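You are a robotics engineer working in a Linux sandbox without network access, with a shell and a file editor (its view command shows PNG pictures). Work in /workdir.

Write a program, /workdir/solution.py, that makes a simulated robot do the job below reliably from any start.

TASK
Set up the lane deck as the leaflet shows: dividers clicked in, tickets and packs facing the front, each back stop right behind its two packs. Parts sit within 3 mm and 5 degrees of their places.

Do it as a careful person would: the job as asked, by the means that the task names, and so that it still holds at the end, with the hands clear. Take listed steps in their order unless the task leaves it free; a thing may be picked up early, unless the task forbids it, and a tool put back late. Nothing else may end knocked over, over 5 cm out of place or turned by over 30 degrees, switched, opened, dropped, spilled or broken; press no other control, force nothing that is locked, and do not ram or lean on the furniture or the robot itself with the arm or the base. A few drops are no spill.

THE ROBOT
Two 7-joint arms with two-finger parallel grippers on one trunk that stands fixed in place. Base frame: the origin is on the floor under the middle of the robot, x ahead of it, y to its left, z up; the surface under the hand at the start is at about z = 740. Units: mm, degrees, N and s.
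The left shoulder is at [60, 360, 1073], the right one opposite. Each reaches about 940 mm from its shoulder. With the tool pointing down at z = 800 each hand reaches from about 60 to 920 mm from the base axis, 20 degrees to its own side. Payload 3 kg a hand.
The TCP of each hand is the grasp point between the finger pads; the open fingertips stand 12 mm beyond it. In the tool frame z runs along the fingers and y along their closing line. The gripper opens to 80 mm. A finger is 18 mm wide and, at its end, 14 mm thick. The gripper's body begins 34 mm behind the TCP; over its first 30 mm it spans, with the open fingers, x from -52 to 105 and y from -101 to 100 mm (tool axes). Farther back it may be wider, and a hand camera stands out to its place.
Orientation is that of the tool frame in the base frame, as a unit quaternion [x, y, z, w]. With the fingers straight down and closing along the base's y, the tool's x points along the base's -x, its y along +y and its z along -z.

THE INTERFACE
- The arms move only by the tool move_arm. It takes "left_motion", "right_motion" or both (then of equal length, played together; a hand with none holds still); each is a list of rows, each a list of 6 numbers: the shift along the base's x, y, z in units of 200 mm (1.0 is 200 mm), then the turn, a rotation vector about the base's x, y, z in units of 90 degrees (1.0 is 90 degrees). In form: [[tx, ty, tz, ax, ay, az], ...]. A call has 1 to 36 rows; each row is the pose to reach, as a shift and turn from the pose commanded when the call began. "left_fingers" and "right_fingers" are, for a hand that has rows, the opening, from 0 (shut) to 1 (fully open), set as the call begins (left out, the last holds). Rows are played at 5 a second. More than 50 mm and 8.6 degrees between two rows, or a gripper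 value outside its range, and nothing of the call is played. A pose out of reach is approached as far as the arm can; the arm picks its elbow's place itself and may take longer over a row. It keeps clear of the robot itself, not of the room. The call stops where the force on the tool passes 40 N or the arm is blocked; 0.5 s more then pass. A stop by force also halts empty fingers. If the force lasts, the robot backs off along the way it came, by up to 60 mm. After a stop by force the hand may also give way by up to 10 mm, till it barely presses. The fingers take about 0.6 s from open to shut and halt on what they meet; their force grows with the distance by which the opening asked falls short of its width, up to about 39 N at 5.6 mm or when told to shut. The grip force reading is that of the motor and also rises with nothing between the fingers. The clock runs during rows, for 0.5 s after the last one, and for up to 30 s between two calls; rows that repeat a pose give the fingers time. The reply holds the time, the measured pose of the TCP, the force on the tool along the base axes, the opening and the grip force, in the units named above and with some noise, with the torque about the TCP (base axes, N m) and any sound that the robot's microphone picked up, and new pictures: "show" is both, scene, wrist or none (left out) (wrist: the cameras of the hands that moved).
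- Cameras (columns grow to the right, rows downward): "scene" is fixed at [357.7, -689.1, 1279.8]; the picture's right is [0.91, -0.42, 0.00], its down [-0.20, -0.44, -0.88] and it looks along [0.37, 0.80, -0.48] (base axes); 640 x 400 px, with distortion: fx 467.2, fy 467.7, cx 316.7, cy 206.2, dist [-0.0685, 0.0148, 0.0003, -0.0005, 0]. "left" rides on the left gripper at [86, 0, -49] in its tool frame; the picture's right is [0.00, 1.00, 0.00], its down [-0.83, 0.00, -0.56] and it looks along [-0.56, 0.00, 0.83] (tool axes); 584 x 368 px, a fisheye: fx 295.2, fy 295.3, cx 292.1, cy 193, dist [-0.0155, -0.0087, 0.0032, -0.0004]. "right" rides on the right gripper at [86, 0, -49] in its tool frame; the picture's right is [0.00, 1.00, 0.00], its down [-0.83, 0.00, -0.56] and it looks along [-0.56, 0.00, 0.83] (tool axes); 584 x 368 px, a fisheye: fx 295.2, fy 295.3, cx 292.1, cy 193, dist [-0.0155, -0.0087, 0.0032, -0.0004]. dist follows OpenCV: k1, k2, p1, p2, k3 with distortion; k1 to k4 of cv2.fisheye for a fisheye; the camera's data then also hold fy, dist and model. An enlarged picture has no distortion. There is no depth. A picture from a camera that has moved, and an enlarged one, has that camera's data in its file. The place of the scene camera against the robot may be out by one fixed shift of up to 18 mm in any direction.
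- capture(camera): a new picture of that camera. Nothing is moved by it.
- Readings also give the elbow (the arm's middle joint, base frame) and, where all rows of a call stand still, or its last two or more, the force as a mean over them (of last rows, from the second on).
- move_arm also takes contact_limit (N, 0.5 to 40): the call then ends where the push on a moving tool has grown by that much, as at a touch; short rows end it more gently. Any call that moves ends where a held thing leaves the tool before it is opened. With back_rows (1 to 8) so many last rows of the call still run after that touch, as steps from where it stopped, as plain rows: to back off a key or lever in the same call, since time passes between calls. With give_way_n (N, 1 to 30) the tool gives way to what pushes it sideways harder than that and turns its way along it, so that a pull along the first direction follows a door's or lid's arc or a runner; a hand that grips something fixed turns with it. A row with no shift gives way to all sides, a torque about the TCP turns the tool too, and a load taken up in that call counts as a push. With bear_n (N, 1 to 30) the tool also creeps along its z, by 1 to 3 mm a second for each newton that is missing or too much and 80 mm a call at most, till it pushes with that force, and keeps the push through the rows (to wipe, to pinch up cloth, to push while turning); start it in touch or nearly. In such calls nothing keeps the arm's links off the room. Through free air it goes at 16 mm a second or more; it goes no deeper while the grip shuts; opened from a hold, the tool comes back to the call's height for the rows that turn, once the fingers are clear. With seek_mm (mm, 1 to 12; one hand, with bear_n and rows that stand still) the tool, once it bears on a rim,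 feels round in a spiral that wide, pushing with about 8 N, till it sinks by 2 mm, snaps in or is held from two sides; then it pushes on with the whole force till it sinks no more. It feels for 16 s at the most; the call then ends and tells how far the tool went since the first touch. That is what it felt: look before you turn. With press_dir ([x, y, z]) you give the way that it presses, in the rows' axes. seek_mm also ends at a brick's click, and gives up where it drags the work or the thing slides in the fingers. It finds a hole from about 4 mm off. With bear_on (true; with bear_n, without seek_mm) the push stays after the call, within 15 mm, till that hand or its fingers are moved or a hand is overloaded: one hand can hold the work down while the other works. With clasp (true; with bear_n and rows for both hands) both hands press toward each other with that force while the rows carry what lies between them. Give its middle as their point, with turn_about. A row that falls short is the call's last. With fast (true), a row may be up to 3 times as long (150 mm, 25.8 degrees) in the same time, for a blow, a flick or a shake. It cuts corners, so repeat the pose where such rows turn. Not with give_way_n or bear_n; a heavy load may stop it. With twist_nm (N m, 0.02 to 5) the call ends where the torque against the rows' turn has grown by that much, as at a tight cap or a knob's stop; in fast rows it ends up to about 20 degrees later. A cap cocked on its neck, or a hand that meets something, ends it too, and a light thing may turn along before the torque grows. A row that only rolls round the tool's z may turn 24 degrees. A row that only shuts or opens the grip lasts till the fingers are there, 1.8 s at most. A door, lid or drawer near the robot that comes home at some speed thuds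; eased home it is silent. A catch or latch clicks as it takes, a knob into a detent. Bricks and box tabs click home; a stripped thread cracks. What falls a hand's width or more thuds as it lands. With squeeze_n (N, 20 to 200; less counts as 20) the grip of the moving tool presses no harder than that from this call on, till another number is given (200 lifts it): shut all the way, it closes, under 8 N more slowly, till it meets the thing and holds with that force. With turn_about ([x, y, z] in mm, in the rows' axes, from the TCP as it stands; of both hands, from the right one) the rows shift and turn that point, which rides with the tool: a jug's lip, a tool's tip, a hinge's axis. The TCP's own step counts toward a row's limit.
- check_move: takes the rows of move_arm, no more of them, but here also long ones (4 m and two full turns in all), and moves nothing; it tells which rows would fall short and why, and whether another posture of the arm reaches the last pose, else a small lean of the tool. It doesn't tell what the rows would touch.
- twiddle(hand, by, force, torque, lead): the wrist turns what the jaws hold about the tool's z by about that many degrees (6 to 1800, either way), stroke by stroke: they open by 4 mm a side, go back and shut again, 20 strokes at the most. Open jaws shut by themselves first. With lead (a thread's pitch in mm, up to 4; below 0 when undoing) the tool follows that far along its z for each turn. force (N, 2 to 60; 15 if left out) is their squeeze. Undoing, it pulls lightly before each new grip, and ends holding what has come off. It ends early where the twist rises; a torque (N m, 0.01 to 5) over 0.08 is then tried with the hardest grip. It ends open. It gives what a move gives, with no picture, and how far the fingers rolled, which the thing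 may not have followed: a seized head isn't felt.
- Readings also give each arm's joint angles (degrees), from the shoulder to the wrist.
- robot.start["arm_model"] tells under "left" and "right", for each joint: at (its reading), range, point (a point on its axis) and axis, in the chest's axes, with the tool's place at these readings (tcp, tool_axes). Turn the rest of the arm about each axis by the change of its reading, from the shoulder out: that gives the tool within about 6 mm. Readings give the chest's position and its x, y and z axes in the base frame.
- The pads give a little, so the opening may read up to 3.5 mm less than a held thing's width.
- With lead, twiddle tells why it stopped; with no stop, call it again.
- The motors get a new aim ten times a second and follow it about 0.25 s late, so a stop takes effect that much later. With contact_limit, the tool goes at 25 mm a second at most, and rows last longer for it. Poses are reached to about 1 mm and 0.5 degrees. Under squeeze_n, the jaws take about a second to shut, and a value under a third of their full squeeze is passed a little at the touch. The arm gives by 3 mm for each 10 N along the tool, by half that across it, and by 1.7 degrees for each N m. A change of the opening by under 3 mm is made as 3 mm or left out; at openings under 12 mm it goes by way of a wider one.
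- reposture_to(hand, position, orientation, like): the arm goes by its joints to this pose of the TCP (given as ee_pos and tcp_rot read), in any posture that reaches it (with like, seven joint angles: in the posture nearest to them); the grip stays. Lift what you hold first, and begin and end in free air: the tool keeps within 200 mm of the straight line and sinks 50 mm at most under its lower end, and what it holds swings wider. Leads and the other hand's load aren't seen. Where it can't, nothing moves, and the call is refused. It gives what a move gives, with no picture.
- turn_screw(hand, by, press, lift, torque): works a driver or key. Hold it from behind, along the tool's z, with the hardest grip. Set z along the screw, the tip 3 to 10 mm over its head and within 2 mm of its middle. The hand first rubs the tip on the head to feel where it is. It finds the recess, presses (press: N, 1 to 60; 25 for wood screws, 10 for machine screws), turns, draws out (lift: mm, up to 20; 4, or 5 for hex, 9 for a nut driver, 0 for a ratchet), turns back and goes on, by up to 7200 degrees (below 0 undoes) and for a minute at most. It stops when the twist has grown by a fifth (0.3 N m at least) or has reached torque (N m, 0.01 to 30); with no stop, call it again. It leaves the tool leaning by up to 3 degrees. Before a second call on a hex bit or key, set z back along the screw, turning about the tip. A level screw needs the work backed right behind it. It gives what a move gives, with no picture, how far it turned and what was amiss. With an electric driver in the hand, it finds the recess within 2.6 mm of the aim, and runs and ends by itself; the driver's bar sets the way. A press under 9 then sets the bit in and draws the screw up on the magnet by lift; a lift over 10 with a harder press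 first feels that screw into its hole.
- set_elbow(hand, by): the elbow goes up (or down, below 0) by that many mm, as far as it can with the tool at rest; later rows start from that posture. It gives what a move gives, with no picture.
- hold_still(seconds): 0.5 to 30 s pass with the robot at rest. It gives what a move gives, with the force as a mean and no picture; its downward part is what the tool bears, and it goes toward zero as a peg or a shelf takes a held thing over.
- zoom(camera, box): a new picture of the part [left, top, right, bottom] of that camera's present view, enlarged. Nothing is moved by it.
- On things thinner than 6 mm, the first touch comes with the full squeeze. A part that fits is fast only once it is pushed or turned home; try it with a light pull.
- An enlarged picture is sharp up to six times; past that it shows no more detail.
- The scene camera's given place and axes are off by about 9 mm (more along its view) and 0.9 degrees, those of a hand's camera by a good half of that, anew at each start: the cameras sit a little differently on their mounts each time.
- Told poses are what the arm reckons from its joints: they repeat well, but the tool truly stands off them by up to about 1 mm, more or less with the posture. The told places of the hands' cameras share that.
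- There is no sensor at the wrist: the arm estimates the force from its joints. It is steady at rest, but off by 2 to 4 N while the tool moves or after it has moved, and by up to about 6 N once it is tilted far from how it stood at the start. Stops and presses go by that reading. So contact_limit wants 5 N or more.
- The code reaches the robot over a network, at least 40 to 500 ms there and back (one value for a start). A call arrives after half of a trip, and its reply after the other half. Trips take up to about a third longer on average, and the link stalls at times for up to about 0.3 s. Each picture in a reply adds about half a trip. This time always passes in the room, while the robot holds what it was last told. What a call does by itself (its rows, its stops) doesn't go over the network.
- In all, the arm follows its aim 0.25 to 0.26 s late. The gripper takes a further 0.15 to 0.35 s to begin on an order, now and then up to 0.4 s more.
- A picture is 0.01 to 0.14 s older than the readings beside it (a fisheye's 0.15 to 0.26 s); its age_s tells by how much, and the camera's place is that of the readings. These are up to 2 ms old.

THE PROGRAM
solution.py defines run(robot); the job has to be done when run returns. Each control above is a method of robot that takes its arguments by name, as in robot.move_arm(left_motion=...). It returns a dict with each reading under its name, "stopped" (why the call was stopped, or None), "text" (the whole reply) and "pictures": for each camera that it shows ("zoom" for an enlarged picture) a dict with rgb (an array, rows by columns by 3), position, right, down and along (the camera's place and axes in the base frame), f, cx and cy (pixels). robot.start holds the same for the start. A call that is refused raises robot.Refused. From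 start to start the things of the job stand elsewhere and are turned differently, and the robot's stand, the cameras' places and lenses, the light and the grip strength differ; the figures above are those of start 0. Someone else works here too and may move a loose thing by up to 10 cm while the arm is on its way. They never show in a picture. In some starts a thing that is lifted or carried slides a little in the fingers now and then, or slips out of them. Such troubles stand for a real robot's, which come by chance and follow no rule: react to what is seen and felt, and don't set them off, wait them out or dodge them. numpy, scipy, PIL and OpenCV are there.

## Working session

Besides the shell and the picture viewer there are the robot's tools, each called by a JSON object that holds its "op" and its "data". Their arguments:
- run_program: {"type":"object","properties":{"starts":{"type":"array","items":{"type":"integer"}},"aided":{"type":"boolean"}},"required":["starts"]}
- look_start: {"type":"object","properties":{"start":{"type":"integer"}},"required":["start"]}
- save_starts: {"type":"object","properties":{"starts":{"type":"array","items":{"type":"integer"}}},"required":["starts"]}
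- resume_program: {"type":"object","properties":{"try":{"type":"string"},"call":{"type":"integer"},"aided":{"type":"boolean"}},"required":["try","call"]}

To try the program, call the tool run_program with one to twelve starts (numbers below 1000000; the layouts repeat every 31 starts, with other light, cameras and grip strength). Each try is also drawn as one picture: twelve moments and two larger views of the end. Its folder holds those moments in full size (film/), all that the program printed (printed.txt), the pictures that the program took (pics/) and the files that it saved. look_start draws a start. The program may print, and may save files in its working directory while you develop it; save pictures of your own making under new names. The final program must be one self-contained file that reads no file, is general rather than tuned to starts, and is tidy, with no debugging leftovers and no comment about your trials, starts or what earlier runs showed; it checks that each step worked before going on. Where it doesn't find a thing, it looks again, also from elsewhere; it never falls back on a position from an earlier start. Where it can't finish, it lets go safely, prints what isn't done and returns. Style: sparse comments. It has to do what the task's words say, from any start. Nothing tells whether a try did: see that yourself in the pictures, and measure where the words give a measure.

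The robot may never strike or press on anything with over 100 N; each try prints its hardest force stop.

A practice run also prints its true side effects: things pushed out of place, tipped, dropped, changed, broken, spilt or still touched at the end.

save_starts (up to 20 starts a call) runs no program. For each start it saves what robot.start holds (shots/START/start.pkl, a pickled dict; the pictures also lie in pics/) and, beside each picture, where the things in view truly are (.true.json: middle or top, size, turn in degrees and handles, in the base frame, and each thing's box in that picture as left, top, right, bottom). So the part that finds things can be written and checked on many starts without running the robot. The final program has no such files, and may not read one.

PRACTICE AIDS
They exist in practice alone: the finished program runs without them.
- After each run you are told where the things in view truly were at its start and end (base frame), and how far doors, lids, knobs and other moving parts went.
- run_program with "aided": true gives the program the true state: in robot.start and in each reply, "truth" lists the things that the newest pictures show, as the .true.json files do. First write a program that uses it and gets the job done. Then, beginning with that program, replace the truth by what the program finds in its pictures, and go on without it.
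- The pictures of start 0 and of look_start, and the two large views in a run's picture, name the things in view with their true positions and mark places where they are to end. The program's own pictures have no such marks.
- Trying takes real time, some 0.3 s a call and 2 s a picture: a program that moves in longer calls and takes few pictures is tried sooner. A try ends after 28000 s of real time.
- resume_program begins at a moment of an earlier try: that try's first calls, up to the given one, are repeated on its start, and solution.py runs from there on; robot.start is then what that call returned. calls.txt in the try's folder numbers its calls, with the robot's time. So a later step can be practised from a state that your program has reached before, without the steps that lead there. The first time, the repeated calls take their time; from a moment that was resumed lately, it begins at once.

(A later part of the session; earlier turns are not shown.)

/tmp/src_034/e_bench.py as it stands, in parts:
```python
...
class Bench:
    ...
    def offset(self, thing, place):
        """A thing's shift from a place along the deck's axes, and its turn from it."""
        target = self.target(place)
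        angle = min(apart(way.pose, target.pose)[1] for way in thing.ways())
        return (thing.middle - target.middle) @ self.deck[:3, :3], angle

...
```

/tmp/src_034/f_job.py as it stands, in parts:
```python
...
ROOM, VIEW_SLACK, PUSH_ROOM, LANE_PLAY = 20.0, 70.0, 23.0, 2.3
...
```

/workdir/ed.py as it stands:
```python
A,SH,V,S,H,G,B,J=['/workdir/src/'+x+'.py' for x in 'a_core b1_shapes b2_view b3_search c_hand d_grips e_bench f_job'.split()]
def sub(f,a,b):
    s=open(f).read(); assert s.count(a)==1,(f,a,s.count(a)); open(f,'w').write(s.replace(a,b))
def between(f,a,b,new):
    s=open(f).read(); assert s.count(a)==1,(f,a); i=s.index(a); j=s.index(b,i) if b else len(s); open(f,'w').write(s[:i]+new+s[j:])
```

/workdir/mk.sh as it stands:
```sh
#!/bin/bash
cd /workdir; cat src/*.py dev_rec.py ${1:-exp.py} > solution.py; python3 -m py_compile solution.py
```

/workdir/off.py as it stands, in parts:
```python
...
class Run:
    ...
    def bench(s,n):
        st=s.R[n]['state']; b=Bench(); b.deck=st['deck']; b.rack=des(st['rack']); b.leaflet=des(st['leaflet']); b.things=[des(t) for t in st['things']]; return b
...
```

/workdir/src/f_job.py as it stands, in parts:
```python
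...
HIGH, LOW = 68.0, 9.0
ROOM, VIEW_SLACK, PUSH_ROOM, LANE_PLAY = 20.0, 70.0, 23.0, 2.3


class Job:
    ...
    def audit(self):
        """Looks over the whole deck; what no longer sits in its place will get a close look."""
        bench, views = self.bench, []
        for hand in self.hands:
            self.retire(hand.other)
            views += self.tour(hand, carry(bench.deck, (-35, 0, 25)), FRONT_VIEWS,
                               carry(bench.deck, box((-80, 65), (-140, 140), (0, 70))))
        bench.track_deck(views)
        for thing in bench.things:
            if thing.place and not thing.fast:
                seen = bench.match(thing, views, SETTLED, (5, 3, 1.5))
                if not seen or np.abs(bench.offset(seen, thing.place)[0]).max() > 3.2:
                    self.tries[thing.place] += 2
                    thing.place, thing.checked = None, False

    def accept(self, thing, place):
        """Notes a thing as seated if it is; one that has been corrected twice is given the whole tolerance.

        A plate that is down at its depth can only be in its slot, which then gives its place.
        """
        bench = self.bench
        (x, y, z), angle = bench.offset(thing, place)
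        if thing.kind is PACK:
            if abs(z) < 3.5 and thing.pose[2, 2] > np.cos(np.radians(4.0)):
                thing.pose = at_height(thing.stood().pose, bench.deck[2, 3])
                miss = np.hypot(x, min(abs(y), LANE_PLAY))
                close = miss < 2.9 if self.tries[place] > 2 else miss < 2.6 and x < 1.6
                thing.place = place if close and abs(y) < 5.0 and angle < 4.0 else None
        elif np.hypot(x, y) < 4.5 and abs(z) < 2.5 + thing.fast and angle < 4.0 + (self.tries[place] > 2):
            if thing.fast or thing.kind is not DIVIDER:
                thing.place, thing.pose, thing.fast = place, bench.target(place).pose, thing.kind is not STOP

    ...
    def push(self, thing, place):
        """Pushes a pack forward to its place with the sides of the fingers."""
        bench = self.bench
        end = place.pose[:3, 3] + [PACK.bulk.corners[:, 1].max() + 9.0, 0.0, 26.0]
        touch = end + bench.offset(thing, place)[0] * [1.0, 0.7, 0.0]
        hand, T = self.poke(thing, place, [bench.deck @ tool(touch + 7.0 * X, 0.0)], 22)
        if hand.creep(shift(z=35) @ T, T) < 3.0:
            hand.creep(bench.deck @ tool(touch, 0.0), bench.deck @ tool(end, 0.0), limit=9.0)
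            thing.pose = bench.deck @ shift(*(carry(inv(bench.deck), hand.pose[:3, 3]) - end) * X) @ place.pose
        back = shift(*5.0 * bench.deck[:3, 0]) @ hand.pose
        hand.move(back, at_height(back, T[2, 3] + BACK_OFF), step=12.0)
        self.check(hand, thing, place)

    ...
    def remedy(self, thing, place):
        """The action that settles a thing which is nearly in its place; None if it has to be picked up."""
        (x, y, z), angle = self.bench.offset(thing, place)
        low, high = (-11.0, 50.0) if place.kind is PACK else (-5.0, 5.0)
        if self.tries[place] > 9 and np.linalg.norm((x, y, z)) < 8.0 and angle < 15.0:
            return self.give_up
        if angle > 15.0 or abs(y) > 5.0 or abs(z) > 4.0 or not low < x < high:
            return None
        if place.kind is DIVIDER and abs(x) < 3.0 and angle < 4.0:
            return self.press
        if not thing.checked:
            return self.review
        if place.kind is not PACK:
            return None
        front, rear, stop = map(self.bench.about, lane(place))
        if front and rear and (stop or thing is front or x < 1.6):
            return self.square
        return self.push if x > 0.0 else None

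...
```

```bash
cd /workdir && cat > e1.py <<'EOF'
from ed import *
sub(J,'''                if not seen or np.abs(bench.offset(seen, thing.place)[0]).max() > 3.2:
                    self.tries[thing.place] += 2
                    thing.place, thing.checked = None, False
''','''                if not seen or np.abs(bench.offset(seen, thing.place)[0]).max() > TOLERANCE:
                    self.tries[thing.place] += 2
                    thing.pose, thing.place, thing.checked = (seen or thing).pose, None, False
''')
sub(J,'''                miss = np.hypot(x, min(abs(y), LANE_PLAY))
                close = miss < 2.9 if self.tries[place] > 2 else miss < 2.6 and x < 1.6
''','''                miss = np.hypot(x - PACK_BIAS, min(abs(y), LANE_PLAY))
                close = miss < TOLERANCE if self.tries[place] > 2 else miss < 2.4 and x < PUSH_FROM
''')
sub(J,'''thing is front or x < 1.6)''','''thing is front or x < PUSH_FROM)''')
sub(J,'''ROOM, VIEW_SLACK, PUSH_ROOM, LANE_PLAY = 20.0, 70.0, 23.0, 2.3
''','''ROOM, VIEW_SLACK, TOLERANCE = 20.0, 70.0, 2.9
PUSH_ROOM, PUSH_FROM, LANE_PLAY = 23.0, 2.2, 2.3
# From close by, a pack's rounded top makes it seem to stand this much farther back.
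PACK_BIAS = 0.7
''')
sub(J,'''.max() + 9.0, 0.0, 26.0]''','''.max() + 9.4, 0.0, 26.0]''')
EOF
python3 e1.py && sed -i 's/^DROP_SEED=.*/DROP_SEED=1/' exp_drop.py && ./mk.sh exp_drop.py && rm -rf /tmp/src_035 && cp -r src /tmp/src_035
```

```text
(no output)
```

{"op": "run_program", "data": {"starts": [226,227,228,229,230,231,232,233,234,235,238,239], "aided": true}}

```text
start 226: the program ran to its end; ended at 1539 s after 659 calls; force stops 0; side effects: none; picture: runs/035_start226/film.png
truly, at the start (base frame, mm): aloe price fence middle [793.0, 314.0, 766.0], turned -79.0 degrees; back stop middle [775.0, 199.0, 788.0], turned -79.0 degrees; aloe mini wipes pack middle [574.0, -239.0, 768.0], turned -83.0 degrees; aloe mini wipes pack middle [736.0, -322.0, 768.0], turned -137.0 degrees; peach price fence middle [832.0, 322.0, 766.0], turned -79.0 degrees; back stop middle [814.0, 206.0, 788.0], turned -79.0 degrees; peach mini wipes pack middle [664.0, -193.0, 768.0], turned -49.0 degrees; peach mini wipes pack middle [503.0, -202.0, 768.0], turned -65.0 degrees; violet price fence middle [754.0, 307.0, 766.0], turned -79.0 degrees; back stop middle [853.0, 214.0, 788.0], turned -79.0 degrees; violet mini wipes pack middle [737.0, -148.0, 768.0], turned -101.0 degrees; violet mini wipes pack middle [654.0, -326.0, 768.0], turned -62.0 degrees; lane divider middle [607.0, 181.0, 766.0], turned -84.0 degrees; lane divider middle [584.0, 247.0, 766.0], turned -110.0 degrees; lane divider middle [590.0, 309.0, 766.0], turned -90.0 degrees; lane divider middle [555.0, 395.0, 766.0], turned -91.0 degrees
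truly, at the end (base frame, mm): aloe price fence middle [556.0, 90.0, 778.0], turned -90.0 degrees; back stop middle [623.0, 11.0, 800.0], turned -89.0 degrees; aloe mini wipes pack middle [606.0, 90.0, 796.0], turned -90.0 degrees; aloe mini wipes pack middle [578.0, 90.0, 796.0], turned -89.0 degrees; peach price fence middle [556.0, 10.0, 778.0], turned -90.0 degrees; back stop middle [624.0, 90.0, 800.0], turned -91.0 degrees; peach mini wipes pack middle [605.0, 10.0, 796.0], turned -90.0 degrees; peach mini wipes pack middle [577.0, 11.0, 796.0], turned -90.0 degrees; violet price fence middle [555.0, -70.0, 778.0], turned -90.0 degrees; back stop middle [623.0, -70.0, 800.0], turned -90.0 degrees; violet mini wipes pack middle [578.0, -70.0, 796.0], turned -90.0 degrees; violet mini wipes pack middle [606.0, -69.0, 796.0], turned -89.0 degrees; lane divider middle [624.0, 130.0, 784.0], turned -90.0 degrees; lane divider middle [624.0, -110.0, 784.0], turned -90.0 degrees; lane divider middle [624.0, 50.0, 784.0], turned -90.0 degrees; lane divider middle [624.0, -30.0, 784.0], turned -90.0 degrees
the orange pack slipped out of the right hand
the orange pack slipped out of the left hand
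the back stop slipped out of the left hand
the back stop first had to be drawn clear
The lane deck is set up.
real 2038 sim 1539.1 looks 185

start 227: the program ran to its end; ended at 2124 s after 928 calls; force stops 0; side effects: none; picture: runs/035_start227/film.png
truly, at the start (base frame, mm): aloe price fence middle [855.0, 263.0, 766.0], turned -86.0 degrees; back stop middle [822.0, 151.0, 788.0], turned -86.0 degrees; aloe mini wipes pack middle [559.0, -247.0, 768.0], turned -97.0 degrees; aloe mini wipes pack middle [786.0, -365.0, 768.0], turned -76.0 degrees; peach price fence middle [894.0, 266.0, 766.0], turned -86.0 degrees; back stop middle [862.0, 154.0, 788.0], turned -86.0 degrees; peach mini wipes pack middle [779.0, -151.0, 768.0], turned -86.0 degrees; peach mini wipes pack middle [603.0, -388.0, 768.0], turned 170.0 degrees; violet price fence middle [815.0, 261.0, 766.0], turned -86.0 degrees; back stop middle [902.0, 157.0, 788.0], turned -86.0 degrees; violet mini wipes pack middle [682.0, -260.0, 768.0], turned -103.0 degrees; violet mini wipes pack middle [712.0, -421.0, 768.0], turned -58.0 degrees; lane divider middle [601.0, 143.0, 766.0], turned -83.0 degrees; lane divider middle [617.0, 207.0, 766.0], turned -83.0 degrees; lane divider middle [675.0, 257.0, 766.0], turned -94.0 degrees; lane divider middle [668.0, 338.0, 766.0], turned -73.0 degrees
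truly, at the end (base frame, mm): aloe price fence middle [606.0, 41.0, 778.0], turned -90.0 degrees; back stop middle [674.0, -40.0, 800.0], turned 90.0 degrees; aloe mini wipes pack middle [628.0, 40.0, 796.0], turned -89.0 degrees; aloe mini wipes pack middle [658.0, 41.0, 796.0], turned -90.0 degrees; peach price fence middle [606.0, -39.0, 778.0], turned -90.0 degrees; back stop middle [674.0, 41.0, 800.0], turned -90.0 degrees; peach mini wipes pack middle [657.0, -39.0, 796.0], turned -91.0 degrees; peach mini wipes pack middle [629.0, -40.0, 796.0], turned -90.0 degrees; violet price fence middle [606.0, -119.0, 778.0], turned -90.0 degrees; back stop middle [674.0, -120.0, 800.0], turned -90.0 degrees; violet mini wipes pack middle [657.0, -120.0, 796.0], turned -90.0 degrees; violet mini wipes pack middle [629.0, -119.0, 796.0], turned -90.0 degrees; lane divider middle [674.0, -159.0, 784.0], turned -90.0 degrees; lane divider middle [674.0, 81.0, 784.0], turned -90.0 degrees; lane divider middle [674.0, -79.0, 784.0], turned -90.0 degrees; lane divider middle [674.0, 1.0, 784.0], turned -90.0 degrees
the divider slipped out of the right hand
the divider slipped out of the left hand
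the orange price fence slipped out of the left hand
the green price fence slipped out of the left hand
the violet pack slipped out of the right hand
the orange pack slipped out of the right hand
the orange pack first had to be drawn clear
the back stop slipped out of the left hand
the back stop first had to be drawn clear
the back stop slipped out of the right hand
The lane deck is set up.
real 2871 sim 2124.2 looks 249

start 228: the program ran to its end; ended at 2362 s after 945 calls; force stops 0; side effects: none; picture: runs/035_start228/film.png
truly, at the start (base frame, mm): aloe price fence middle [821.0, 280.0, 766.0], turned -97.0 degrees; back stop middle [768.0, 176.0, 788.0], turned -97.0 degrees; aloe mini wipes pack middle [541.0, -234.0, 768.0], turned -104.0 degrees; aloe mini wipes pack middle [745.0, -416.0, 768.0], turned -86.0 degrees; peach price fence middle [861.0, 275.0, 766.0], turned -97.0 degrees; back stop middle [808.0, 171.0, 788.0], turned -97.0 degrees; peach mini wipes pack middle [648.0, -284.0, 768.0], turned -77.0 degrees; peach mini wipes pack middle [578.0, -367.0, 768.0], turned -105.0 degrees; violet price fence middle [781.0, 285.0, 766.0], turned -97.0 degrees; back stop middle [847.0, 166.0, 788.0], turned -97.0 degrees; violet mini wipes pack middle [726.0, -204.0, 768.0], turned -79.0 degrees; violet mini wipes pack middle [663.0, -388.0, 768.0], turned -90.0 degrees; lane divider middle [555.0, 150.0, 766.0], turned -80.0 degrees; lane divider middle [646.0, 212.0, 766.0], turned -98.0 degrees; lane divider middle [610.0, 256.0, 766.0], turned -88.0 degrees; lane divider middle [595.0, 308.0, 766.0], turned -72.0 degrees
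truly, at the end (base frame, mm): aloe price fence middle [556.0, 40.0, 778.0], turned -90.0 degrees; back stop middle [624.0, -120.0, 800.0], turned -90.0 degrees; aloe mini wipes pack middle [579.0, 40.0, 796.0], turned -90.0 degrees; aloe mini wipes pack middle [607.0, 40.0, 796.0], turned -90.0 degrees; peach price fence middle [556.0, -40.0, 778.0], turned -90.0 degrees; back stop middle [624.0, 40.0, 800.0], turned 90.0 degrees; peach mini wipes pack middle [606.0, -40.0, 796.0], turned -90.0 degrees; peach mini wipes pack middle [577.0, -39.0, 796.0], turned -90.0 degrees; violet price fence middle [555.0, -120.0, 778.0], turned -90.0 degrees; back stop middle [624.0, -40.0, 800.0], turned 90.0 degrees; violet mini wipes pack middle [578.0, -121.0, 796.0], turned -91.0 degrees; violet mini wipes pack middle [607.0, -120.0, 796.0], turned -90.0 degrees; lane divider middle [624.0, -160.0, 784.0], turned -90.0 degrees; lane divider middle [624.0, 0.0, 784.0], turned -90.0 degrees; lane divider middle [624.0, 80.0, 784.0], turned -90.0 degrees; lane divider middle [624.0, -80.0, 784.0], turned -90.0 degrees
the divider slipped out of the left hand
the divider slipped out of the left hand
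the violet pack slipped out of the right hand
the violet pack first had to be drawn clear
the orange pack slipped out of the right hand
the back stop slipped out of the left hand
the back stop slipped out of the left hand
the back stop does not go into its place
the back stop slipped out of the right hand
the back stop first had to be drawn clear
The lane deck is set up.
real 2861 sim 2362.0 looks 255

start 229: the program ran to its end; ended at 2203 s after 900 calls; force stops 1, the hardest at 40 N; side effects: none; picture: runs/035_start229/film.png
truly, at the start (base frame, mm): aloe price fence middle [870.0, 316.0, 766.0], turned -122.0 degrees; back stop middle [778.0, 244.0, 788.0], turned -122.0 degrees; aloe mini wipes pack middle [550.0, -251.0, 768.0], turned -52.0 degrees; aloe mini wipes pack middle [780.0, -278.0, 768.0], turned -91.0 degrees; peach price fence middle [904.0, 295.0, 766.0], turned -122.0 degrees; back stop middle [812.0, 223.0, 788.0], turned -122.0 degrees; peach mini wipes pack middle [671.0, -224.0, 768.0], turned -87.0 degrees; peach mini wipes pack middle [518.0, -369.0, 768.0], turned -139.0 degrees; violet price fence middle [836.0, 338.0, 766.0], turned -122.0 degrees; back stop middle [846.0, 202.0, 788.0], turned -122.0 degrees; violet mini wipes pack middle [722.0, -180.0, 768.0], turned -90.0 degrees; violet mini wipes pack middle [634.0, -367.0, 768.0], turned -106.0 degrees; lane divider middle [618.0, 210.0, 766.0], turned -92.0 degrees; lane divider middle [582.0, 267.0, 766.0], turned -88.0 degrees; lane divider middle [658.0, 301.0, 766.0], turned -91.0 degrees; lane divider middle [637.0, 344.0, 766.0], turned -91.0 degrees
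truly, at the end (base frame, mm): aloe price fence middle [556.0, 90.0, 778.0], turned -90.0 degrees; back stop middle [623.0, 90.0, 800.0], turned -90.0 degrees; aloe mini wipes pack middle [605.0, 90.0, 796.0], turned -90.0 degrees; aloe mini wipes pack middle [579.0, 91.0, 796.0], turned -90.0 degrees; peach price fence middle [555.0, 10.0, 778.0], turned -90.0 degrees; back stop middle [624.0, 10.0, 800.0], turned -90.0 degrees; peach mini wipes pack middle [606.0, 10.0, 796.0], turned -90.0 degrees; peach mini wipes pack middle [577.0, 9.0, 796.0], turned -90.0 degrees; violet price fence middle [556.0, -70.0, 778.0], turned -90.0 degrees; back stop middle [624.0, -70.0, 800.0], turned -90.0 degrees; violet mini wipes pack middle [605.0, -71.0, 796.0], turned -90.0 degrees; violet mini wipes pack middle [578.0, -71.0, 796.0], turned -91.0 degrees; lane divider middle [624.0, -30.0, 784.0], turned -90.0 degrees; lane divider middle [624.0, -110.0, 784.0], turned -90.0 degrees; lane divider middle [624.0, 50.0, 784.0], turned -90.0 degrees; lane divider middle [624.0, 130.0, 784.0], turned -90.0 degrees
the green price fence slipped out of the left hand
the violet pack slipped out of the right hand
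the violet pack slipped out of the right hand
the orange pack slipped out of the right hand
the right hand missed the orange pack
the right hand missed the orange pack
the orange pack first had to be drawn clear
the orange pack first had to be drawn clear
the orange pack first had to be drawn clear
the orange pack slipped out of the left hand
the back stop slipped out of the left hand
The lane deck is set up.
real 2976 sim 2202.6 looks 238

start 230: the program ran to its end; ended at 1527 s after 656 calls; force stops 0; side effects: none; picture: runs/035_start230/film.png
truly, at the start (base frame, mm): aloe price fence middle [823.0, 284.0, 766.0], turned -79.0 degrees; back stop middle [803.0, 168.0, 788.0], turned -79.0 degrees; aloe mini wipes pack middle [579.0, -234.0, 768.0], turned -106.0 degrees; aloe mini wipes pack middle [706.0, -322.0, 768.0], turned -89.0 degrees; peach price fence middle [862.0, 291.0, 766.0], turned -79.0 degrees; back stop middle [843.0, 176.0, 788.0], turned -79.0 degrees; peach mini wipes pack middle [659.0, -203.0, 768.0], turned -123.0 degrees; peach mini wipes pack middle [511.0, -348.0, 768.0], turned -67.0 degrees; violet price fence middle [783.0, 277.0, 766.0], turned -79.0 degrees; back stop middle [882.0, 183.0, 788.0], turned -79.0 degrees; violet mini wipes pack middle [726.0, -216.0, 768.0], turned -97.0 degrees; violet mini wipes pack middle [588.0, -367.0, 768.0], turned -90.0 degrees; lane divider middle [610.0, 206.0, 745.0], turned -94.0 degrees; lane divider middle [606.0, 272.0, 766.0], turned -92.0 degrees; lane divider middle [569.0, 310.0, 766.0], turned -84.0 degrees; lane divider middle [529.0, 390.0, 766.0], turned -86.0 degrees
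truly, at the end (base frame, mm): aloe price fence middle [555.0, 90.0, 778.0], turned -90.0 degrees; back stop middle [624.0, 90.0, 800.0], turned -90.0 degrees; aloe mini wipes pack middle [579.0, 90.0, 796.0], turned -90.0 degrees; aloe mini wipes pack middle [607.0, 89.0, 796.0], turned -90.0 degrees; peach price fence middle [556.0, 10.0, 778.0], turned -90.0 degrees; back stop middle [624.0, 10.0, 800.0], turned -90.0 degrees; peach mini wipes pack middle [578.0, 10.0, 796.0], turned -90.0 degrees; peach mini wipes pack middle [607.0, 10.0, 796.0], turned -90.0 degrees; violet price fence middle [556.0, -70.0, 778.0], turned -90.0 degrees; back stop middle [625.0, -70.0, 800.0], turned -90.0 degrees; violet mini wipes pack middle [579.0, -70.0, 796.0], turned -89.0 degrees; violet mini wipes pack middle [607.0, -71.0, 796.0], turned -90.0 degrees; lane divider middle [624.0, 130.0, 784.0], turned -90.0 degrees; lane divider middle [624.0, -30.0, 784.0], turned -90.0 degrees; lane divider middle [624.0, 50.0, 784.0], turned -90.0 degrees; lane divider middle [624.0, -110.0, 784.0], turned -90.0 degrees
the left hand missed the divider
the divider first had to be drawn clear
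the green price fence slipped out of the left hand
The lane deck is set up.
real 2226 sim 1526.9 looks 186

start 231: the program ran to its end; ended at 1713 s after 796 calls; force stops 0; side effects: none; picture: runs/035_start231/film.png
truly, at the start (base frame, mm): aloe price fence middle [857.0, 293.0, 766.0], turned -107.0 degrees; back stop middle [786.0, 200.0, 788.0], turned -107.0 degrees; aloe mini wipes pack middle [485.0, -232.0, 768.0], turned -66.0 degrees; aloe mini wipes pack middle [773.0, -342.0, 768.0], turned -105.0 degrees; peach price fence middle [895.0, 281.0, 766.0], turned -107.0 degrees; back stop middle [824.0, 188.0, 788.0], turned -107.0 degrees; peach mini wipes pack middle [753.0, -119.0, 768.0], turned -116.0 degrees; peach mini wipes pack middle [554.0, -306.0, 768.0], turned -114.0 degrees; violet price fence middle [819.0, 305.0, 766.0], turned -107.0 degrees; back stop middle [862.0, 176.0, 788.0], turned -107.0 degrees; violet mini wipes pack middle [668.0, -207.0, 768.0], turned -122.0 degrees; violet mini wipes pack middle [639.0, -300.0, 768.0], turned -76.0 degrees; lane divider middle [646.0, 201.0, 766.0], turned -93.0 degrees; lane divider middle [497.0, 183.0, 766.0], turned -84.0 degrees; lane divider middle [508.0, 279.0, 766.0], turned -99.0 degrees; lane divider middle [684.0, 279.0, 766.0], turned -80.0 degrees
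truly, at the end (base frame, mm): aloe price fence middle [556.0, 90.0, 778.0], turned -90.0 degrees; back stop middle [623.0, 91.0, 800.0], turned 91.0 degrees; aloe mini wipes pack middle [607.0, 89.0, 796.0], turned -90.0 degrees; aloe mini wipes pack middle [579.0, 90.0, 796.0], turned -90.0 degrees; peach price fence middle [556.0, 10.0, 778.0], turned -90.0 degrees; back stop middle [624.0, 11.0, 800.0], turned -89.0 degrees; peach mini wipes pack middle [606.0, 10.0, 796.0], turned -92.0 degrees; peach mini wipes pack middle [578.0, 11.0, 796.0], turned -90.0 degrees; violet price fence middle [556.0, -70.0, 778.0], turned -90.0 degrees; back stop middle [623.0, -70.0, 800.0], turned 90.0 degrees; violet mini wipes pack middle [578.0, -71.0, 796.0], turned -90.0 degrees; violet mini wipes pack middle [606.0, -70.0, 796.0], turned -90.0 degrees; lane divider middle [624.0, -110.0, 784.0], turned -90.0 degrees; lane divider middle [624.0, 50.0, 784.0], turned -90.0 degrees; lane divider middle [624.0, 130.0, 784.0], turned -90.0 degrees; lane divider middle [624.0, -30.0, 784.0], turned -90.0 degrees
the divider slipped out of the left hand
the violet price fence slipped out of the left hand
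the orange price fence slipped out of the left hand
the green price fence slipped out of the left hand
the orange pack slipped out of the right hand
the back stop slipped out of the left hand
the back stop first had to be drawn clear
The lane deck is set up.
real 2413 sim 1712.8 looks 215

start 232: the program ran to its end; ended at 2044 s after 901 calls; force stops 0; side effects: none; picture: runs/035_start232/film.png
truly, at the start (base frame, mm): aloe price fence middle [782.0, 338.0, 766.0], turned -65.0 degrees; back stop middle [793.0, 221.0, 788.0], turned -65.0 degrees; aloe mini wipes pack middle [486.0, -231.0, 768.0], turned -115.0 degrees; aloe mini wipes pack middle [739.0, -341.0, 768.0], turned -60.0 degrees; peach price fence middle [818.0, 355.0, 766.0], turned -65.0 degrees; back stop middle [829.0, 238.0, 788.0], turned -65.0 degrees; peach mini wipes pack middle [648.0, -181.0, 768.0], turned -93.0 degrees; peach mini wipes pack middle [470.0, -346.0, 768.0], turned -113.0 degrees; violet price fence middle [746.0, 320.0, 766.0], turned -65.0 degrees; back stop middle [865.0, 255.0, 788.0], turned -65.0 degrees; violet mini wipes pack middle [731.0, -107.0, 768.0], turned -99.0 degrees; violet mini wipes pack middle [543.0, -359.0, 768.0], turned -121.0 degrees; lane divider middle [581.0, 178.0, 766.0], turned -87.0 degrees; lane divider middle [600.0, 241.0, 766.0], turned -75.0 degrees; lane divider middle [593.0, 301.0, 766.0], turned -79.0 degrees; lane divider middle [496.0, 364.0, 766.0], turned -111.0 degrees
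truly, at the end (base frame, mm): aloe price fence middle [556.0, 90.0, 778.0], turned -90.0 degrees; back stop middle [624.0, 90.0, 800.0], turned -91.0 degrees; aloe mini wipes pack middle [607.0, 89.0, 796.0], turned -89.0 degrees; aloe mini wipes pack middle [579.0, 89.0, 796.0], turned -90.0 degrees; peach price fence middle [555.0, 10.0, 778.0], turned -90.0 degrees; back stop middle [624.0, 10.0, 800.0], turned -90.0 degrees; peach mini wipes pack middle [577.0, 11.0, 796.0], turned -90.0 degrees; peach mini wipes pack middle [606.0, 10.0, 796.0], turned -90.0 degrees; violet price fence middle [556.0, -70.0, 778.0], turned -90.0 degrees; back stop middle [623.0, -70.0, 800.0], turned -90.0 degrees; violet mini wipes pack middle [606.0, -71.0, 796.0], turned -89.0 degrees; violet mini wipes pack middle [576.0, -70.0, 796.0], turned -85.0 degrees; lane divider middle [624.0, 130.0, 784.0], turned -90.0 degrees; lane divider middle [624.0, -30.0, 784.0], turned -90.0 degrees; lane divider middle [624.0, -110.0, 784.0], turned -90.0 degrees; lane divider middle [624.0, 50.0, 784.0], turned -90.0 degrees
the divider slipped out of the left hand
the divider slipped out of the left hand
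the divider first had to be drawn clear
the divider first had to be drawn clear
the violet price fence slipped out of the left hand
the violet pack slipped out of the right hand
the violet pack slipped out of the right hand
the violet pack first had to be drawn clear
the violet pack first had to be drawn clear
the green pack slipped out of the right hand
the green pack slipped out of the right hand
The lane deck is set up.
real 2670 sim 2043.6 looks 241

start 233: the program ran to its end; ended at 2116 s after 873 calls; force stops 0; side effects: none; picture: runs/035_start233/film.png
truly, at the start (base frame, mm): aloe price fence middle [850.0, 396.0, 766.0], turned -69.0 degrees; back stop middle [852.0, 278.0, 788.0], turned -69.0 degrees; aloe mini wipes pack middle [572.0, -92.0, 768.0], turned -87.0 degrees; aloe mini wipes pack middle [719.0, -274.0, 768.0], turned -75.0 degrees; peach price fence middle [888.0, 410.0, 766.0], turned -69.0 degrees; back stop middle [890.0, 293.0, 788.0], turned -69.0 degrees; peach mini wipes pack middle [667.0, -111.0, 768.0], turned -61.0 degrees; peach mini wipes pack middle [545.0, -242.0, 768.0], turned -113.0 degrees; violet price fence middle [813.0, 381.0, 766.0], turned -69.0 degrees; back stop middle [927.0, 307.0, 788.0], turned -69.0 degrees; violet mini wipes pack middle [737.0, -97.0, 768.0], turned -98.0 degrees; violet mini wipes pack middle [647.0, -272.0, 768.0], turned -78.0 degrees; lane divider middle [632.0, 300.0, 745.0], turned 82.0 degrees; lane divider middle [618.0, 364.0, 766.0], turned -89.0 degrees; lane divider middle [642.0, 406.0, 766.0], turned -91.0 degrees; lane divider middle [684.0, 484.0, 745.0], turned 80.0 degrees
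truly, at the end (base frame, mm): aloe price fence middle [555.0, 190.0, 778.0], turned -90.0 degrees; back stop middle [623.0, 190.0, 800.0], turned -89.0 degrees; aloe mini wipes pack middle [578.0, 190.0, 796.0], turned -90.0 degrees; aloe mini wipes pack middle [605.0, 190.0, 796.0], turned -90.0 degrees; peach price fence middle [556.0, 110.0, 778.0], turned -90.0 degrees; back stop middle [624.0, 110.0, 800.0], turned -90.0 degrees; peach mini wipes pack middle [605.0, 109.0, 796.0], turned -91.0 degrees; peach mini wipes pack middle [577.0, 110.0, 796.0], turned -90.0 degrees; violet price fence middle [556.0, 29.0, 778.0], turned -90.0 degrees; back stop middle [624.0, 30.0, 800.0], turned -90.0 degrees; violet mini wipes pack middle [578.0, 31.0, 796.0], turned -90.0 degrees; violet mini wipes pack middle [604.0, 30.0, 796.0], turned -90.0 degrees; lane divider middle [624.0, 230.0, 784.0], turned -90.0 degrees; lane divider middle [624.0, -10.0, 784.0], turned -90.0 degrees; lane divider middle [624.0, 70.0, 784.0], turned -90.0 degrees; lane divider middle [624.0, 150.0, 784.0], turned -90.0 degrees
the divider slipped out of the right hand
the left hand missed the divider
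the green price fence slipped out of the left hand
the orange pack slipped out of the right hand
the green pack slipped out of the right hand
the green pack slipped out of the left hand
the orange pack slipped out of the left hand
The lane deck is set up.
real 2693 sim 2116.0 looks 235

start 234: the program ran to its end; ended at 1882 s after 751 calls; force stops 0; side effects: none; picture: runs/035_start234/film.png
truly, at the start (base frame, mm): aloe price fence middle [822.0, 299.0, 766.0], turned -76.0 degrees; back stop middle [810.0, 183.0, 788.0], turned -76.0 degrees; aloe mini wipes pack middle [499.0, -181.0, 768.0], turned -123.0 degrees; aloe mini wipes pack middle [763.0, -428.0, 768.0], turned -81.0 degrees; peach price fence middle [861.0, 309.0, 766.0], turned -76.0 degrees; back stop middle [848.0, 192.0, 788.0], turned -76.0 degrees; peach mini wipes pack middle [729.0, -233.0, 768.0], turned -100.0 degrees; peach mini wipes pack middle [586.0, -369.0, 768.0], turned -48.0 degrees; violet price fence middle [783.0, 290.0, 766.0], turned -76.0 degrees; back stop middle [887.0, 202.0, 788.0], turned -76.0 degrees; violet mini wipes pack middle [784.0, -255.0, 768.0], turned -92.0 degrees; violet mini wipes pack middle [581.0, -250.0, 768.0], turned -84.0 degrees; lane divider middle [733.0, 126.0, 766.0], turned -91.0 degrees; lane divider middle [629.0, 203.0, 766.0], turned -86.0 degrees; lane divider middle [600.0, 259.0, 766.0], turned -93.0 degrees; lane divider middle [628.0, 345.0, 766.0], turned -100.0 degrees
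truly, at the end (base frame, mm): aloe price fence middle [605.0, 40.0, 778.0], turned -90.0 degrees; back stop middle [673.0, 40.0, 800.0], turned 90.0 degrees; aloe mini wipes pack middle [628.0, 40.0, 796.0], turned -90.0 degrees; aloe mini wipes pack middle [655.0, 41.0, 796.0], turned -90.0 degrees; peach price fence middle [605.0, -40.0, 778.0], turned -90.0 degrees; back stop middle [673.0, -39.0, 800.0], turned -90.0 degrees; peach mini wipes pack middle [656.0, -40.0, 796.0], turned -90.0 degrees; peach mini wipes pack middle [627.0, -40.0, 796.0], turned -90.0 degrees; violet price fence middle [605.0, -120.0, 778.0], turned -90.0 degrees; back stop middle [673.0, -120.0, 800.0], turned -90.0 degrees; violet mini wipes pack middle [656.0, -121.0, 796.0], turned -90.0 degrees; violet mini wipes pack middle [628.0, -120.0, 796.0], turned -89.0 degrees; lane divider middle [674.0, -160.0, 784.0], turned -90.0 degrees; lane divider middle [673.0, 80.0, 784.0], turned -90.0 degrees; lane divider middle [673.0, 0.0, 784.0], turned -90.0 degrees; lane divider middle [674.0, -80.0, 784.0], turned -90.0 degrees
the divider slipped out of the left hand
the divider slipped out of the left hand
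the violet price fence slipped out of the left hand
the green price fence slipped out of the left hand
the green pack slipped out of the right hand
the back stop slipped out of the left hand
the back stop slipped out of the left hand
The lane deck is set up.
real 2200 sim 1881.5 looks 207

start 235: the program ran to its end; ended at 1897 s after 888 calls; force stops 0; side effects: none; picture: runs/035_start235/film.png
truly, at the start (base frame, mm): aloe price fence middle [778.0, 348.0, 766.0], turned -74.0 degrees; back stop middle [770.0, 231.0, 788.0], turned -74.0 degrees; aloe mini wipes pack middle [536.0, -185.0, 768.0], turned -116.0 degrees; aloe mini wipes pack middle [739.0, -290.0, 768.0], turned -59.0 degrees; peach price fence middle [816.0, 359.0, 766.0], turned -74.0 degrees; back stop middle [808.0, 242.0, 788.0], turned -74.0 degrees; peach mini wipes pack middle [657.0, -217.0, 768.0], turned -109.0 degrees; peach mini wipes pack middle [515.0, -322.0, 768.0], turned -90.0 degrees; violet price fence middle [739.0, 337.0, 766.0], turned -74.0 degrees; back stop middle [847.0, 254.0, 788.0], turned -74.0 degrees; violet mini wipes pack middle [776.0, -176.0, 768.0], turned -133.0 degrees; violet mini wipes pack middle [617.0, -347.0, 768.0], turned -66.0 degrees; lane divider middle [559.0, 199.0, 766.0], turned -87.0 degrees; lane divider middle [556.0, 240.0, 766.0], turned -97.0 degrees; lane divider middle [626.0, 310.0, 766.0], turned -84.0 degrees; lane divider middle [580.0, 371.0, 766.0], turned -79.0 degrees
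truly, at the end (base frame, mm): aloe price fence middle [556.0, 91.0, 778.0], turned -90.0 degrees; back stop middle [624.0, 11.0, 800.0], turned -89.0 degrees; aloe mini wipes pack middle [578.0, 90.0, 796.0], turned -90.0 degrees; aloe mini wipes pack middle [607.0, 90.0, 796.0], turned -89.0 degrees; peach price fence middle [556.0, 11.0, 778.0], turned -90.0 degrees; back stop middle [624.0, -69.0, 800.0], turned -90.0 degrees; peach mini wipes pack middle [577.0, 9.0, 796.0], turned -90.0 degrees; peach mini wipes pack middle [607.0, 10.0, 796.0], turned -89.0 degrees; violet price fence middle [556.0, -70.0, 778.0], turned -90.0 degrees; back stop middle [626.0, 91.0, 800.0], turned 90.0 degrees; violet mini wipes pack middle [578.0, -71.0, 796.0], turned -90.0 degrees; violet mini wipes pack middle [607.0, -70.0, 796.0], turned -90.0 degrees; lane divider middle [624.0, 130.0, 784.0], turned -90.0 degrees; lane divider middle [624.0, 50.0, 784.0], turned -90.0 degrees; lane divider middle [624.0, -30.0, 784.0], turned -90.0 degrees; lane divider middle [624.0, -110.0, 784.0], turned -90.0 degrees
the divider slipped out of the left hand
the orange pack slipped out of the right hand
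the violet pack slipped out of the right hand
the back stop is not where it was
the back stop slipped out of the left hand
the back stop is not where it was
the back stop is not where it was
the back stop is not where it was
the back stop is not where it was
the left hand missed the back stop
the left hand missed the back stop
the back stop is not where it was
the back stop is not where it was
the back stop first had to be drawn clear
the back stop is not where it was
The lane deck is set up.
real 2438 sim 1896.5 looks 266

start 238: the program ran to its end; ended at 1408 s after 697 calls; force stops 0; side effects: none; picture: runs/035_start238/film.png
truly, at the start (base frame, mm): aloe price fence middle [761.0, 284.0, 766.0], turned -89.0 degrees; back stop middle [723.0, 174.0, 788.0], turned -89.0 degrees; aloe mini wipes pack middle [522.0, -237.0, 768.0], turned -80.0 degrees; aloe mini wipes pack middle [755.0, -387.0, 768.0], turned -94.0 degrees; peach price fence middle [801.0, 285.0, 766.0], turned -89.0 degrees; back stop middle [763.0, 174.0, 788.0], turned -89.0 degrees; peach mini wipes pack middle [672.0, -278.0, 768.0], turned 112.0 degrees; peach mini wipes pack middle [453.0, -301.0, 768.0], turned -67.0 degrees; violet price fence middle [721.0, 284.0, 766.0], turned -89.0 degrees; back stop middle [803.0, 175.0, 788.0], turned -89.0 degrees; violet mini wipes pack middle [729.0, -241.0, 768.0], turned -87.0 degrees; violet mini wipes pack middle [696.0, -389.0, 768.0], turned -91.0 degrees; lane divider middle [611.0, 168.0, 766.0], turned -92.0 degrees; lane divider middle [602.0, 212.0, 766.0], turned -98.0 degrees; lane divider middle [609.0, 252.0, 766.0], turned -89.0 degrees; lane divider middle [537.0, 336.0, 745.0], turned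 -54.0 degrees
truly, at the end (base frame, mm): aloe price fence middle [555.0, 40.0, 778.0], turned -90.0 degrees; back stop middle [623.0, 40.0, 800.0], turned -90.0 degrees; aloe mini wipes pack middle [606.0, 40.0, 796.0], turned -90.0 degrees; aloe mini wipes pack middle [578.0, 39.0, 796.0], turned -90.0 degrees; peach price fence middle [556.0, -40.0, 778.0], turned -90.0 degrees; back stop middle [624.0, -40.0, 800.0], turned -90.0 degrees; peach mini wipes pack middle [577.0, -40.0, 796.0], turned -90.0 degrees; peach mini wipes pack middle [605.0, -41.0, 796.0], turned -90.0 degrees; violet price fence middle [555.0, -120.0, 778.0], turned -90.0 degrees; back stop middle [623.0, -120.0, 800.0], turned -90.0 degrees; violet mini wipes pack middle [578.0, -120.0, 796.0], turned -89.0 degrees; violet mini wipes pack middle [605.0, -122.0, 796.0], turned -89.0 degrees; lane divider middle [624.0, 80.0, 784.0], turned -90.0 degrees; lane divider middle [624.0, 0.0, 784.0], turned -90.0 degrees; lane divider middle [624.0, -80.0, 784.0], turned -90.0 degrees; lane divider middle [624.0, -160.0, 784.0], turned -90.0 degrees
the divider slipped out of the left hand
the green price fence slipped out of the left hand
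the green price fence slipped out of the left hand
the orange pack slipped out of the right hand
the orange pack first had to be drawn clear
The lane deck is set up.
real 1798 sim 1407.7 looks 194

start 239: the program ran to its end; ended at 1572 s after 663 calls; force stops 0; side effects: none; picture: runs/035_start239/film.png
truly, at the start (base frame, mm): aloe price fence middle [793.0, 249.0, 766.0], turned -58.0 degrees; back stop middle [818.0, 134.0, 788.0], turned -58.0 degrees; aloe mini wipes pack middle [625.0, -267.0, 768.0], turned -71.0 degrees; aloe mini wipes pack middle [709.0, -383.0, 768.0], turned -91.0 degrees; peach price fence middle [827.0, 270.0, 766.0], turned -58.0 degrees; back stop middle [852.0, 156.0, 788.0], turned -58.0 degrees; peach mini wipes pack middle [524.0, -248.0, 768.0], turned -78.0 degrees; peach mini wipes pack middle [456.0, -241.0, 768.0], turned -74.0 degrees; violet price fence middle [759.0, 227.0, 766.0], turned -58.0 degrees; back stop middle [886.0, 177.0, 788.0], turned -58.0 degrees; violet mini wipes pack middle [766.0, -278.0, 768.0], turned -68.0 degrees; violet mini wipes pack middle [603.0, -375.0, 768.0], turned -102.0 degrees; lane divider middle [488.0, 154.0, 766.0], turned -78.0 degrees; lane divider middle [641.0, 188.0, 766.0], turned -82.0 degrees; lane divider middle [565.0, 248.0, 766.0], turned -82.0 degrees; lane divider middle [491.0, 323.0, 766.0], turned -70.0 degrees
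truly, at the end (base frame, mm): aloe price fence middle [556.0, 40.0, 778.0], turned -90.0 degrees; back stop middle [623.0, 40.0, 800.0], turned -90.0 degrees; aloe mini wipes pack middle [605.0, 40.0, 796.0], turned -90.0 degrees; aloe mini wipes pack middle [578.0, 40.0, 796.0], turned -89.0 degrees; peach price fence middle [556.0, -40.0, 778.0], turned -90.0 degrees; back stop middle [624.0, -40.0, 800.0], turned -90.0 degrees; peach mini wipes pack middle [606.0, -39.0, 796.0], turned -90.0 degrees; peach mini wipes pack middle [578.0, -39.0, 796.0], turned -90.0 degrees; violet price fence middle [556.0, -120.0, 778.0], turned -90.0 degrees; back stop middle [623.0, -119.0, 800.0], turned -90.0 degrees; violet mini wipes pack middle [578.0, -120.0, 796.0], turned -89.0 degrees; violet mini wipes pack middle [606.0, -120.0, 796.0], turned -90.0 degrees; lane divider middle [624.0, -160.0, 784.0], turned -90.0 degrees; lane divider middle [624.0, 0.0, 784.0], turned -90.0 degrees; lane divider middle [624.0, -80.0, 784.0], turned -90.0 degrees; lane divider middle [624.0, 80.0, 784.0], turned -90.0 degrees
the green price fence slipped out of the left hand
the violet pack slipped out of the right hand
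the green pack slipped out of the right hand
The lane deck is set up.
real 1895 sim 1571.8 looks 179
```

```bash
cd /workdir; grep -n "violet pack\|^audit\|DROP" runs/035_start232/trace.txt | grep -v "^.*<violet pack.*>$" | cut -c1-175 | tail -42
```

```text
313:  grasp right <violet pack [ 596.  -379.4  751.5] h-123 u-0.00> grip(w56 at[ 9.  -4.3 28. ] in[-0.5  0.9  0. ])  t=888
314:      confirm violet pack views[127] True [ 0.4 -0.   0.6 -0.   0.1  0. ] 0.96 ERR [ 0.2 -1.1 -1.5] y-0.5 tilt90
315:      confirm violet pack views[127, 126] True [-0.2 -0.  -0.3 -0.  -0.  -0. ] 0.96 ERR [ 0.1 -0.7 -1.5] y-0.5 tilt90
318:insert left <violet pack [-46. -80.  28.] h-90 u1.00> t=974
322:    confirm violet pack views[132, 133] True [-0.9  0.1  0.7 -0.9 -1.3  0.1] 0.88 ERR [-0.3  1.1 -0.7] y0.1 tilt0
323:  CHECK violet pack -0.3 0.3 0.0 0.0 seated
350:audit t=1111
353:    match violet pack views[146, 147] 0.77 [ 0.9 -0.1  1.1  0.4]
356:pick <violet pack [ 731.5 -107.6  768. ] h-100 u1.00> <violet pack [-18. -80.  28.] h-90 u1.00> t=1127
357:      confirm violet pack views[148] True [-0.6 -1.  -0.   0.  -0.   0.1] 0.95 ERR [-0.4  0.2  0. ] y-0.4 tilt0
358:  grasp right <violet pack [ 730.6 -106.8  768. ] h-99 u1.00> grip(w26 at[ 0.  0. 47.] in[ 0.  0. -1.])  t=1130
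359:      confirm violet pack views[149] True [-0.6  0.7  0.   0.  -0.  -0.5] 0.79 ERR [0.4 0.7 0. ] y-0.9 tilt0
360:      confirm violet pack views[149, 148] True [ 0.5 -0.4 -0.   0.  -0.   0.5] 0.89 ERR [-0.1  0.3 -0. ] y-0.4 tilt0
361:insert right <violet pack [-18. -80.  28.] h-90 u1.00> t=1148
363:!! the violet pack slipped out of the right hand
367:      confirm violet pack views[150, 151, 152, 153, 154] False [0. 0. 0. 0. 0. 0.] 0.22 ERR [-15.5  -0.4  13.9] y3.1 tilt90
375:pick <violet pack [621.2 -70.6 778.4] h-93 u-0.00> <violet pack [-18. -80.  28.] h-90 u1.00> t=1172
376:      confirm violet pack views[155] True [-0.5  0.   1.5 -0.  -0.1 -0. ] 0.87 ERR [-1.4  0.1 -2.6] y0.2 tilt90
377:  drag <violet pack [619.6 -69.9 778.4] h-93 u-0.00> t=1196
379:!! the violet pack first had to be drawn clear
392:pick <violet pack [645.6 -70.  778.4] h-92 u-0.00> <violet pack [-18. -80.  28.] h-90 u1.00> t=1249
393:      confirm violet pack views[161] True [-0.1  0.   2.  -0.  -0.2 -0. ] 0.81 ERR [-2.4  0.3 -2.6] y0.7 tilt90
394:  drag <violet pack [643.6 -69.7 778.4] h-92 u-0.00> t=1254
397:!! the violet pack first had to be drawn clear
411:pick <violet pack [685.4 -70.1 778.4] h-92 u-0.00> <violet pack [-18. -80.  28.] h-90 u1.00> t=1308
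412:      confirm violet pack views[167] True [-1.1  0.   1.9  0.   0.1 -0. ] 0.94 ERR [-1.5  1.1 -2.6] y0.7 tilt90
413:  grasp left <violet pack [683.5 -68.9 778.4] h-92 u-0.00> grip(w56 at[-14.   3.  28.] in[ 0. -1.  0.])  t=1320
414:      confirm violet pack views[168] True [ 2.   0.  -1.6 -0.  -0.2  0. ] 0.92 ERR [ 0.  -0.9 -2.6] y0.5 tilt90
415:      confirm violet pack views[168, 167] True [-1.4  0.   1.   0.  -0.2 -0. ] 0.84 ERR [-0.9  0.6 -2.6] y0.3 tilt90
419:insert right <violet pack [-18. -80.  28.] h-90 u1.00> t=1380
425:    confirm violet pack views[173, 174] True [-0.5  0.7 -0.1  0.8  0.1 -0.4] 0.92 ERR [ 0.1 -0.2 -0.7] y0.0 tilt0
426:  CHECK violet pack 23.9 0.8 0.0 0.2 NOT SEATED
427:push <violet pack [629.5 -70.3 794.9] h-90 u1.00> <violet pack [-18. -80.  28.] h-90 u1.00> t=1402
429:      confirm violet pack views[175, 176] True [0.6 1.  0.6 0.1 0.2 0.6] 0.68 ERR [ 0.4 -0.4 -0.5] y-0.3 tilt0
430:    CHECK violet pack 0.9 -0.6 0.0 0.6 seated
466:  DROP <green pack [492.6  -1.5 887.3] h-39 u0.71>
525:audit t=1836
527:    match violet pack views[213, 214] 0.79 [-2.  -0.6  1.7  4.3]
530:    match violet pack views[213, 214] 0.83 [ 0.3 -0.8  1.   1.2]
576:audit t=2024
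578:    match violet pack views[239, 240] 0.78 [-2.3 -0.5  1.4  4.2]
581:    match violet pack views[239, 240] 0.83 [ 0.2 -0.7  0.5  1.1]
```

```bash
cd /workdir && grep -B12 -A3 "missed the divider" runs/035_start230/trace.txt runs/035_start233/trace.txt -h | cut -c1-200
```

```text
      <orange pack [ 511.2 -348.4  768. ] h-67 u1.00>
      <green pack [ 706.4 -322.   768. ] h-90 u1.00>
      <green pack [ 579.1 -233.4  768. ] h-106 u1.00>
      rack <rack [831.1 239.2 748. ] h-79 u1.00> missing [] seated 0
pick <divider [609.8 205.7 745. ] h176 u-0.12> <divider [   0.  -120.    15.5] h0 u1.00> t=92
      elbow left [-6.2, 19.0, 22.5] [-6.3, 19.0, 22.5]
      confirm divider views[16] True [ 0.4 -0.   0.1 -0.   0.3  0. ] 0.58 ERR [-0.8 -0.3 -0. ] y-0.1 tilt97
  grasp left <divider [609.2 205.7 745. ] h176 u-0.12> grip(w52 at[-28.   0.  26.] in[0.5 0.9 0. ])  t=115
      confirm divider views[17] True [ 0.2  0.  -0.   0.  -0.2 -0. ] 0.78 ERR [-0.8 -0.3 -0. ] y0.2 tilt97
      confirm divider views[17, 16] True [-0.1  0.  -0.  -0.  -0.  -0. ] 0.67 ERR [-0.8 -0.3 -0. ] y0.2 tilt97
    ~ left   short 5.7 F [0.1, 2.3, 12.1] gap 8.6
    ~ left   short 6.1 F [-0.1, 2.1, 0.7] gap 68.2
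!! the left hand missed the divider
search [609.2 205.7 745. ] t=134
    deck [-0.3  0.1 -0.1] 0.99 [0.6, 0.4, 0.3, 0.2, 0.6]
  take_stock views[18, 19, 20, 21, 22] [419.2  15.7] [799.2 395.7] t=156
--
  click True
    deck [ 0.  -0.2  0. ] 0.96 [0.1, 0.4]
    confirm divider views[49, 50] True [-0.1 -0.6 -0.2  0.   0.4  0.3] 0.79 ERR [-0.9 -1.1 -0. ] y0.3 tilt0
  CHECK divider 0.0 0.0 0.0 0.0 seated
pick <divider [630.9 299.6 745. ] h-8 u-0.12> <divider [  0.  120.   15.5] h0 u1.00> t=415
      elbow left [26.1, 19.7, -20.8] [26.1, 19.7, -20.8]
      confirm divider views[51] True [-0.2 -0.1  0.4  0.   0.1  0. ] 0.96 ERR [-1.1  0.  -0. ] y-0.2 tilt97
  grasp left <divider [630.9 300.  745. ] h-8 u-0.12> grip(w52 at[28.  0. 26.] in[0. 1. 0.])  t=421
      confirm divider views[52] True [ 1.8  0.  -0.3  0.  -0.  -0. ] 0.76 ERR [ 0.6 -0.5 -0. ] y-0.2 tilt97
      confirm divider views[52, 51] True [-1.7 -0.   0.2  0.   0.   0. ] 0.8 ERR [-1.  -0.1 -0. ] y-0.2 tilt97
    ~ left   short 5.6 F [-1.2, -0.2, 6.1] gap 8.4
    ~ left   short 6.0 F [0.1, 0.1, -2.7] gap 68.3
!! the left hand missed the divider
search [631.  299.9 745. ] t=444
    elbow left [21.9, -7.5, -20.3] [21.9, -7.5, -20.3]
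    elbow left [17.6, 10.3, -23.5] [17.6, 10.3, -23.5]
```

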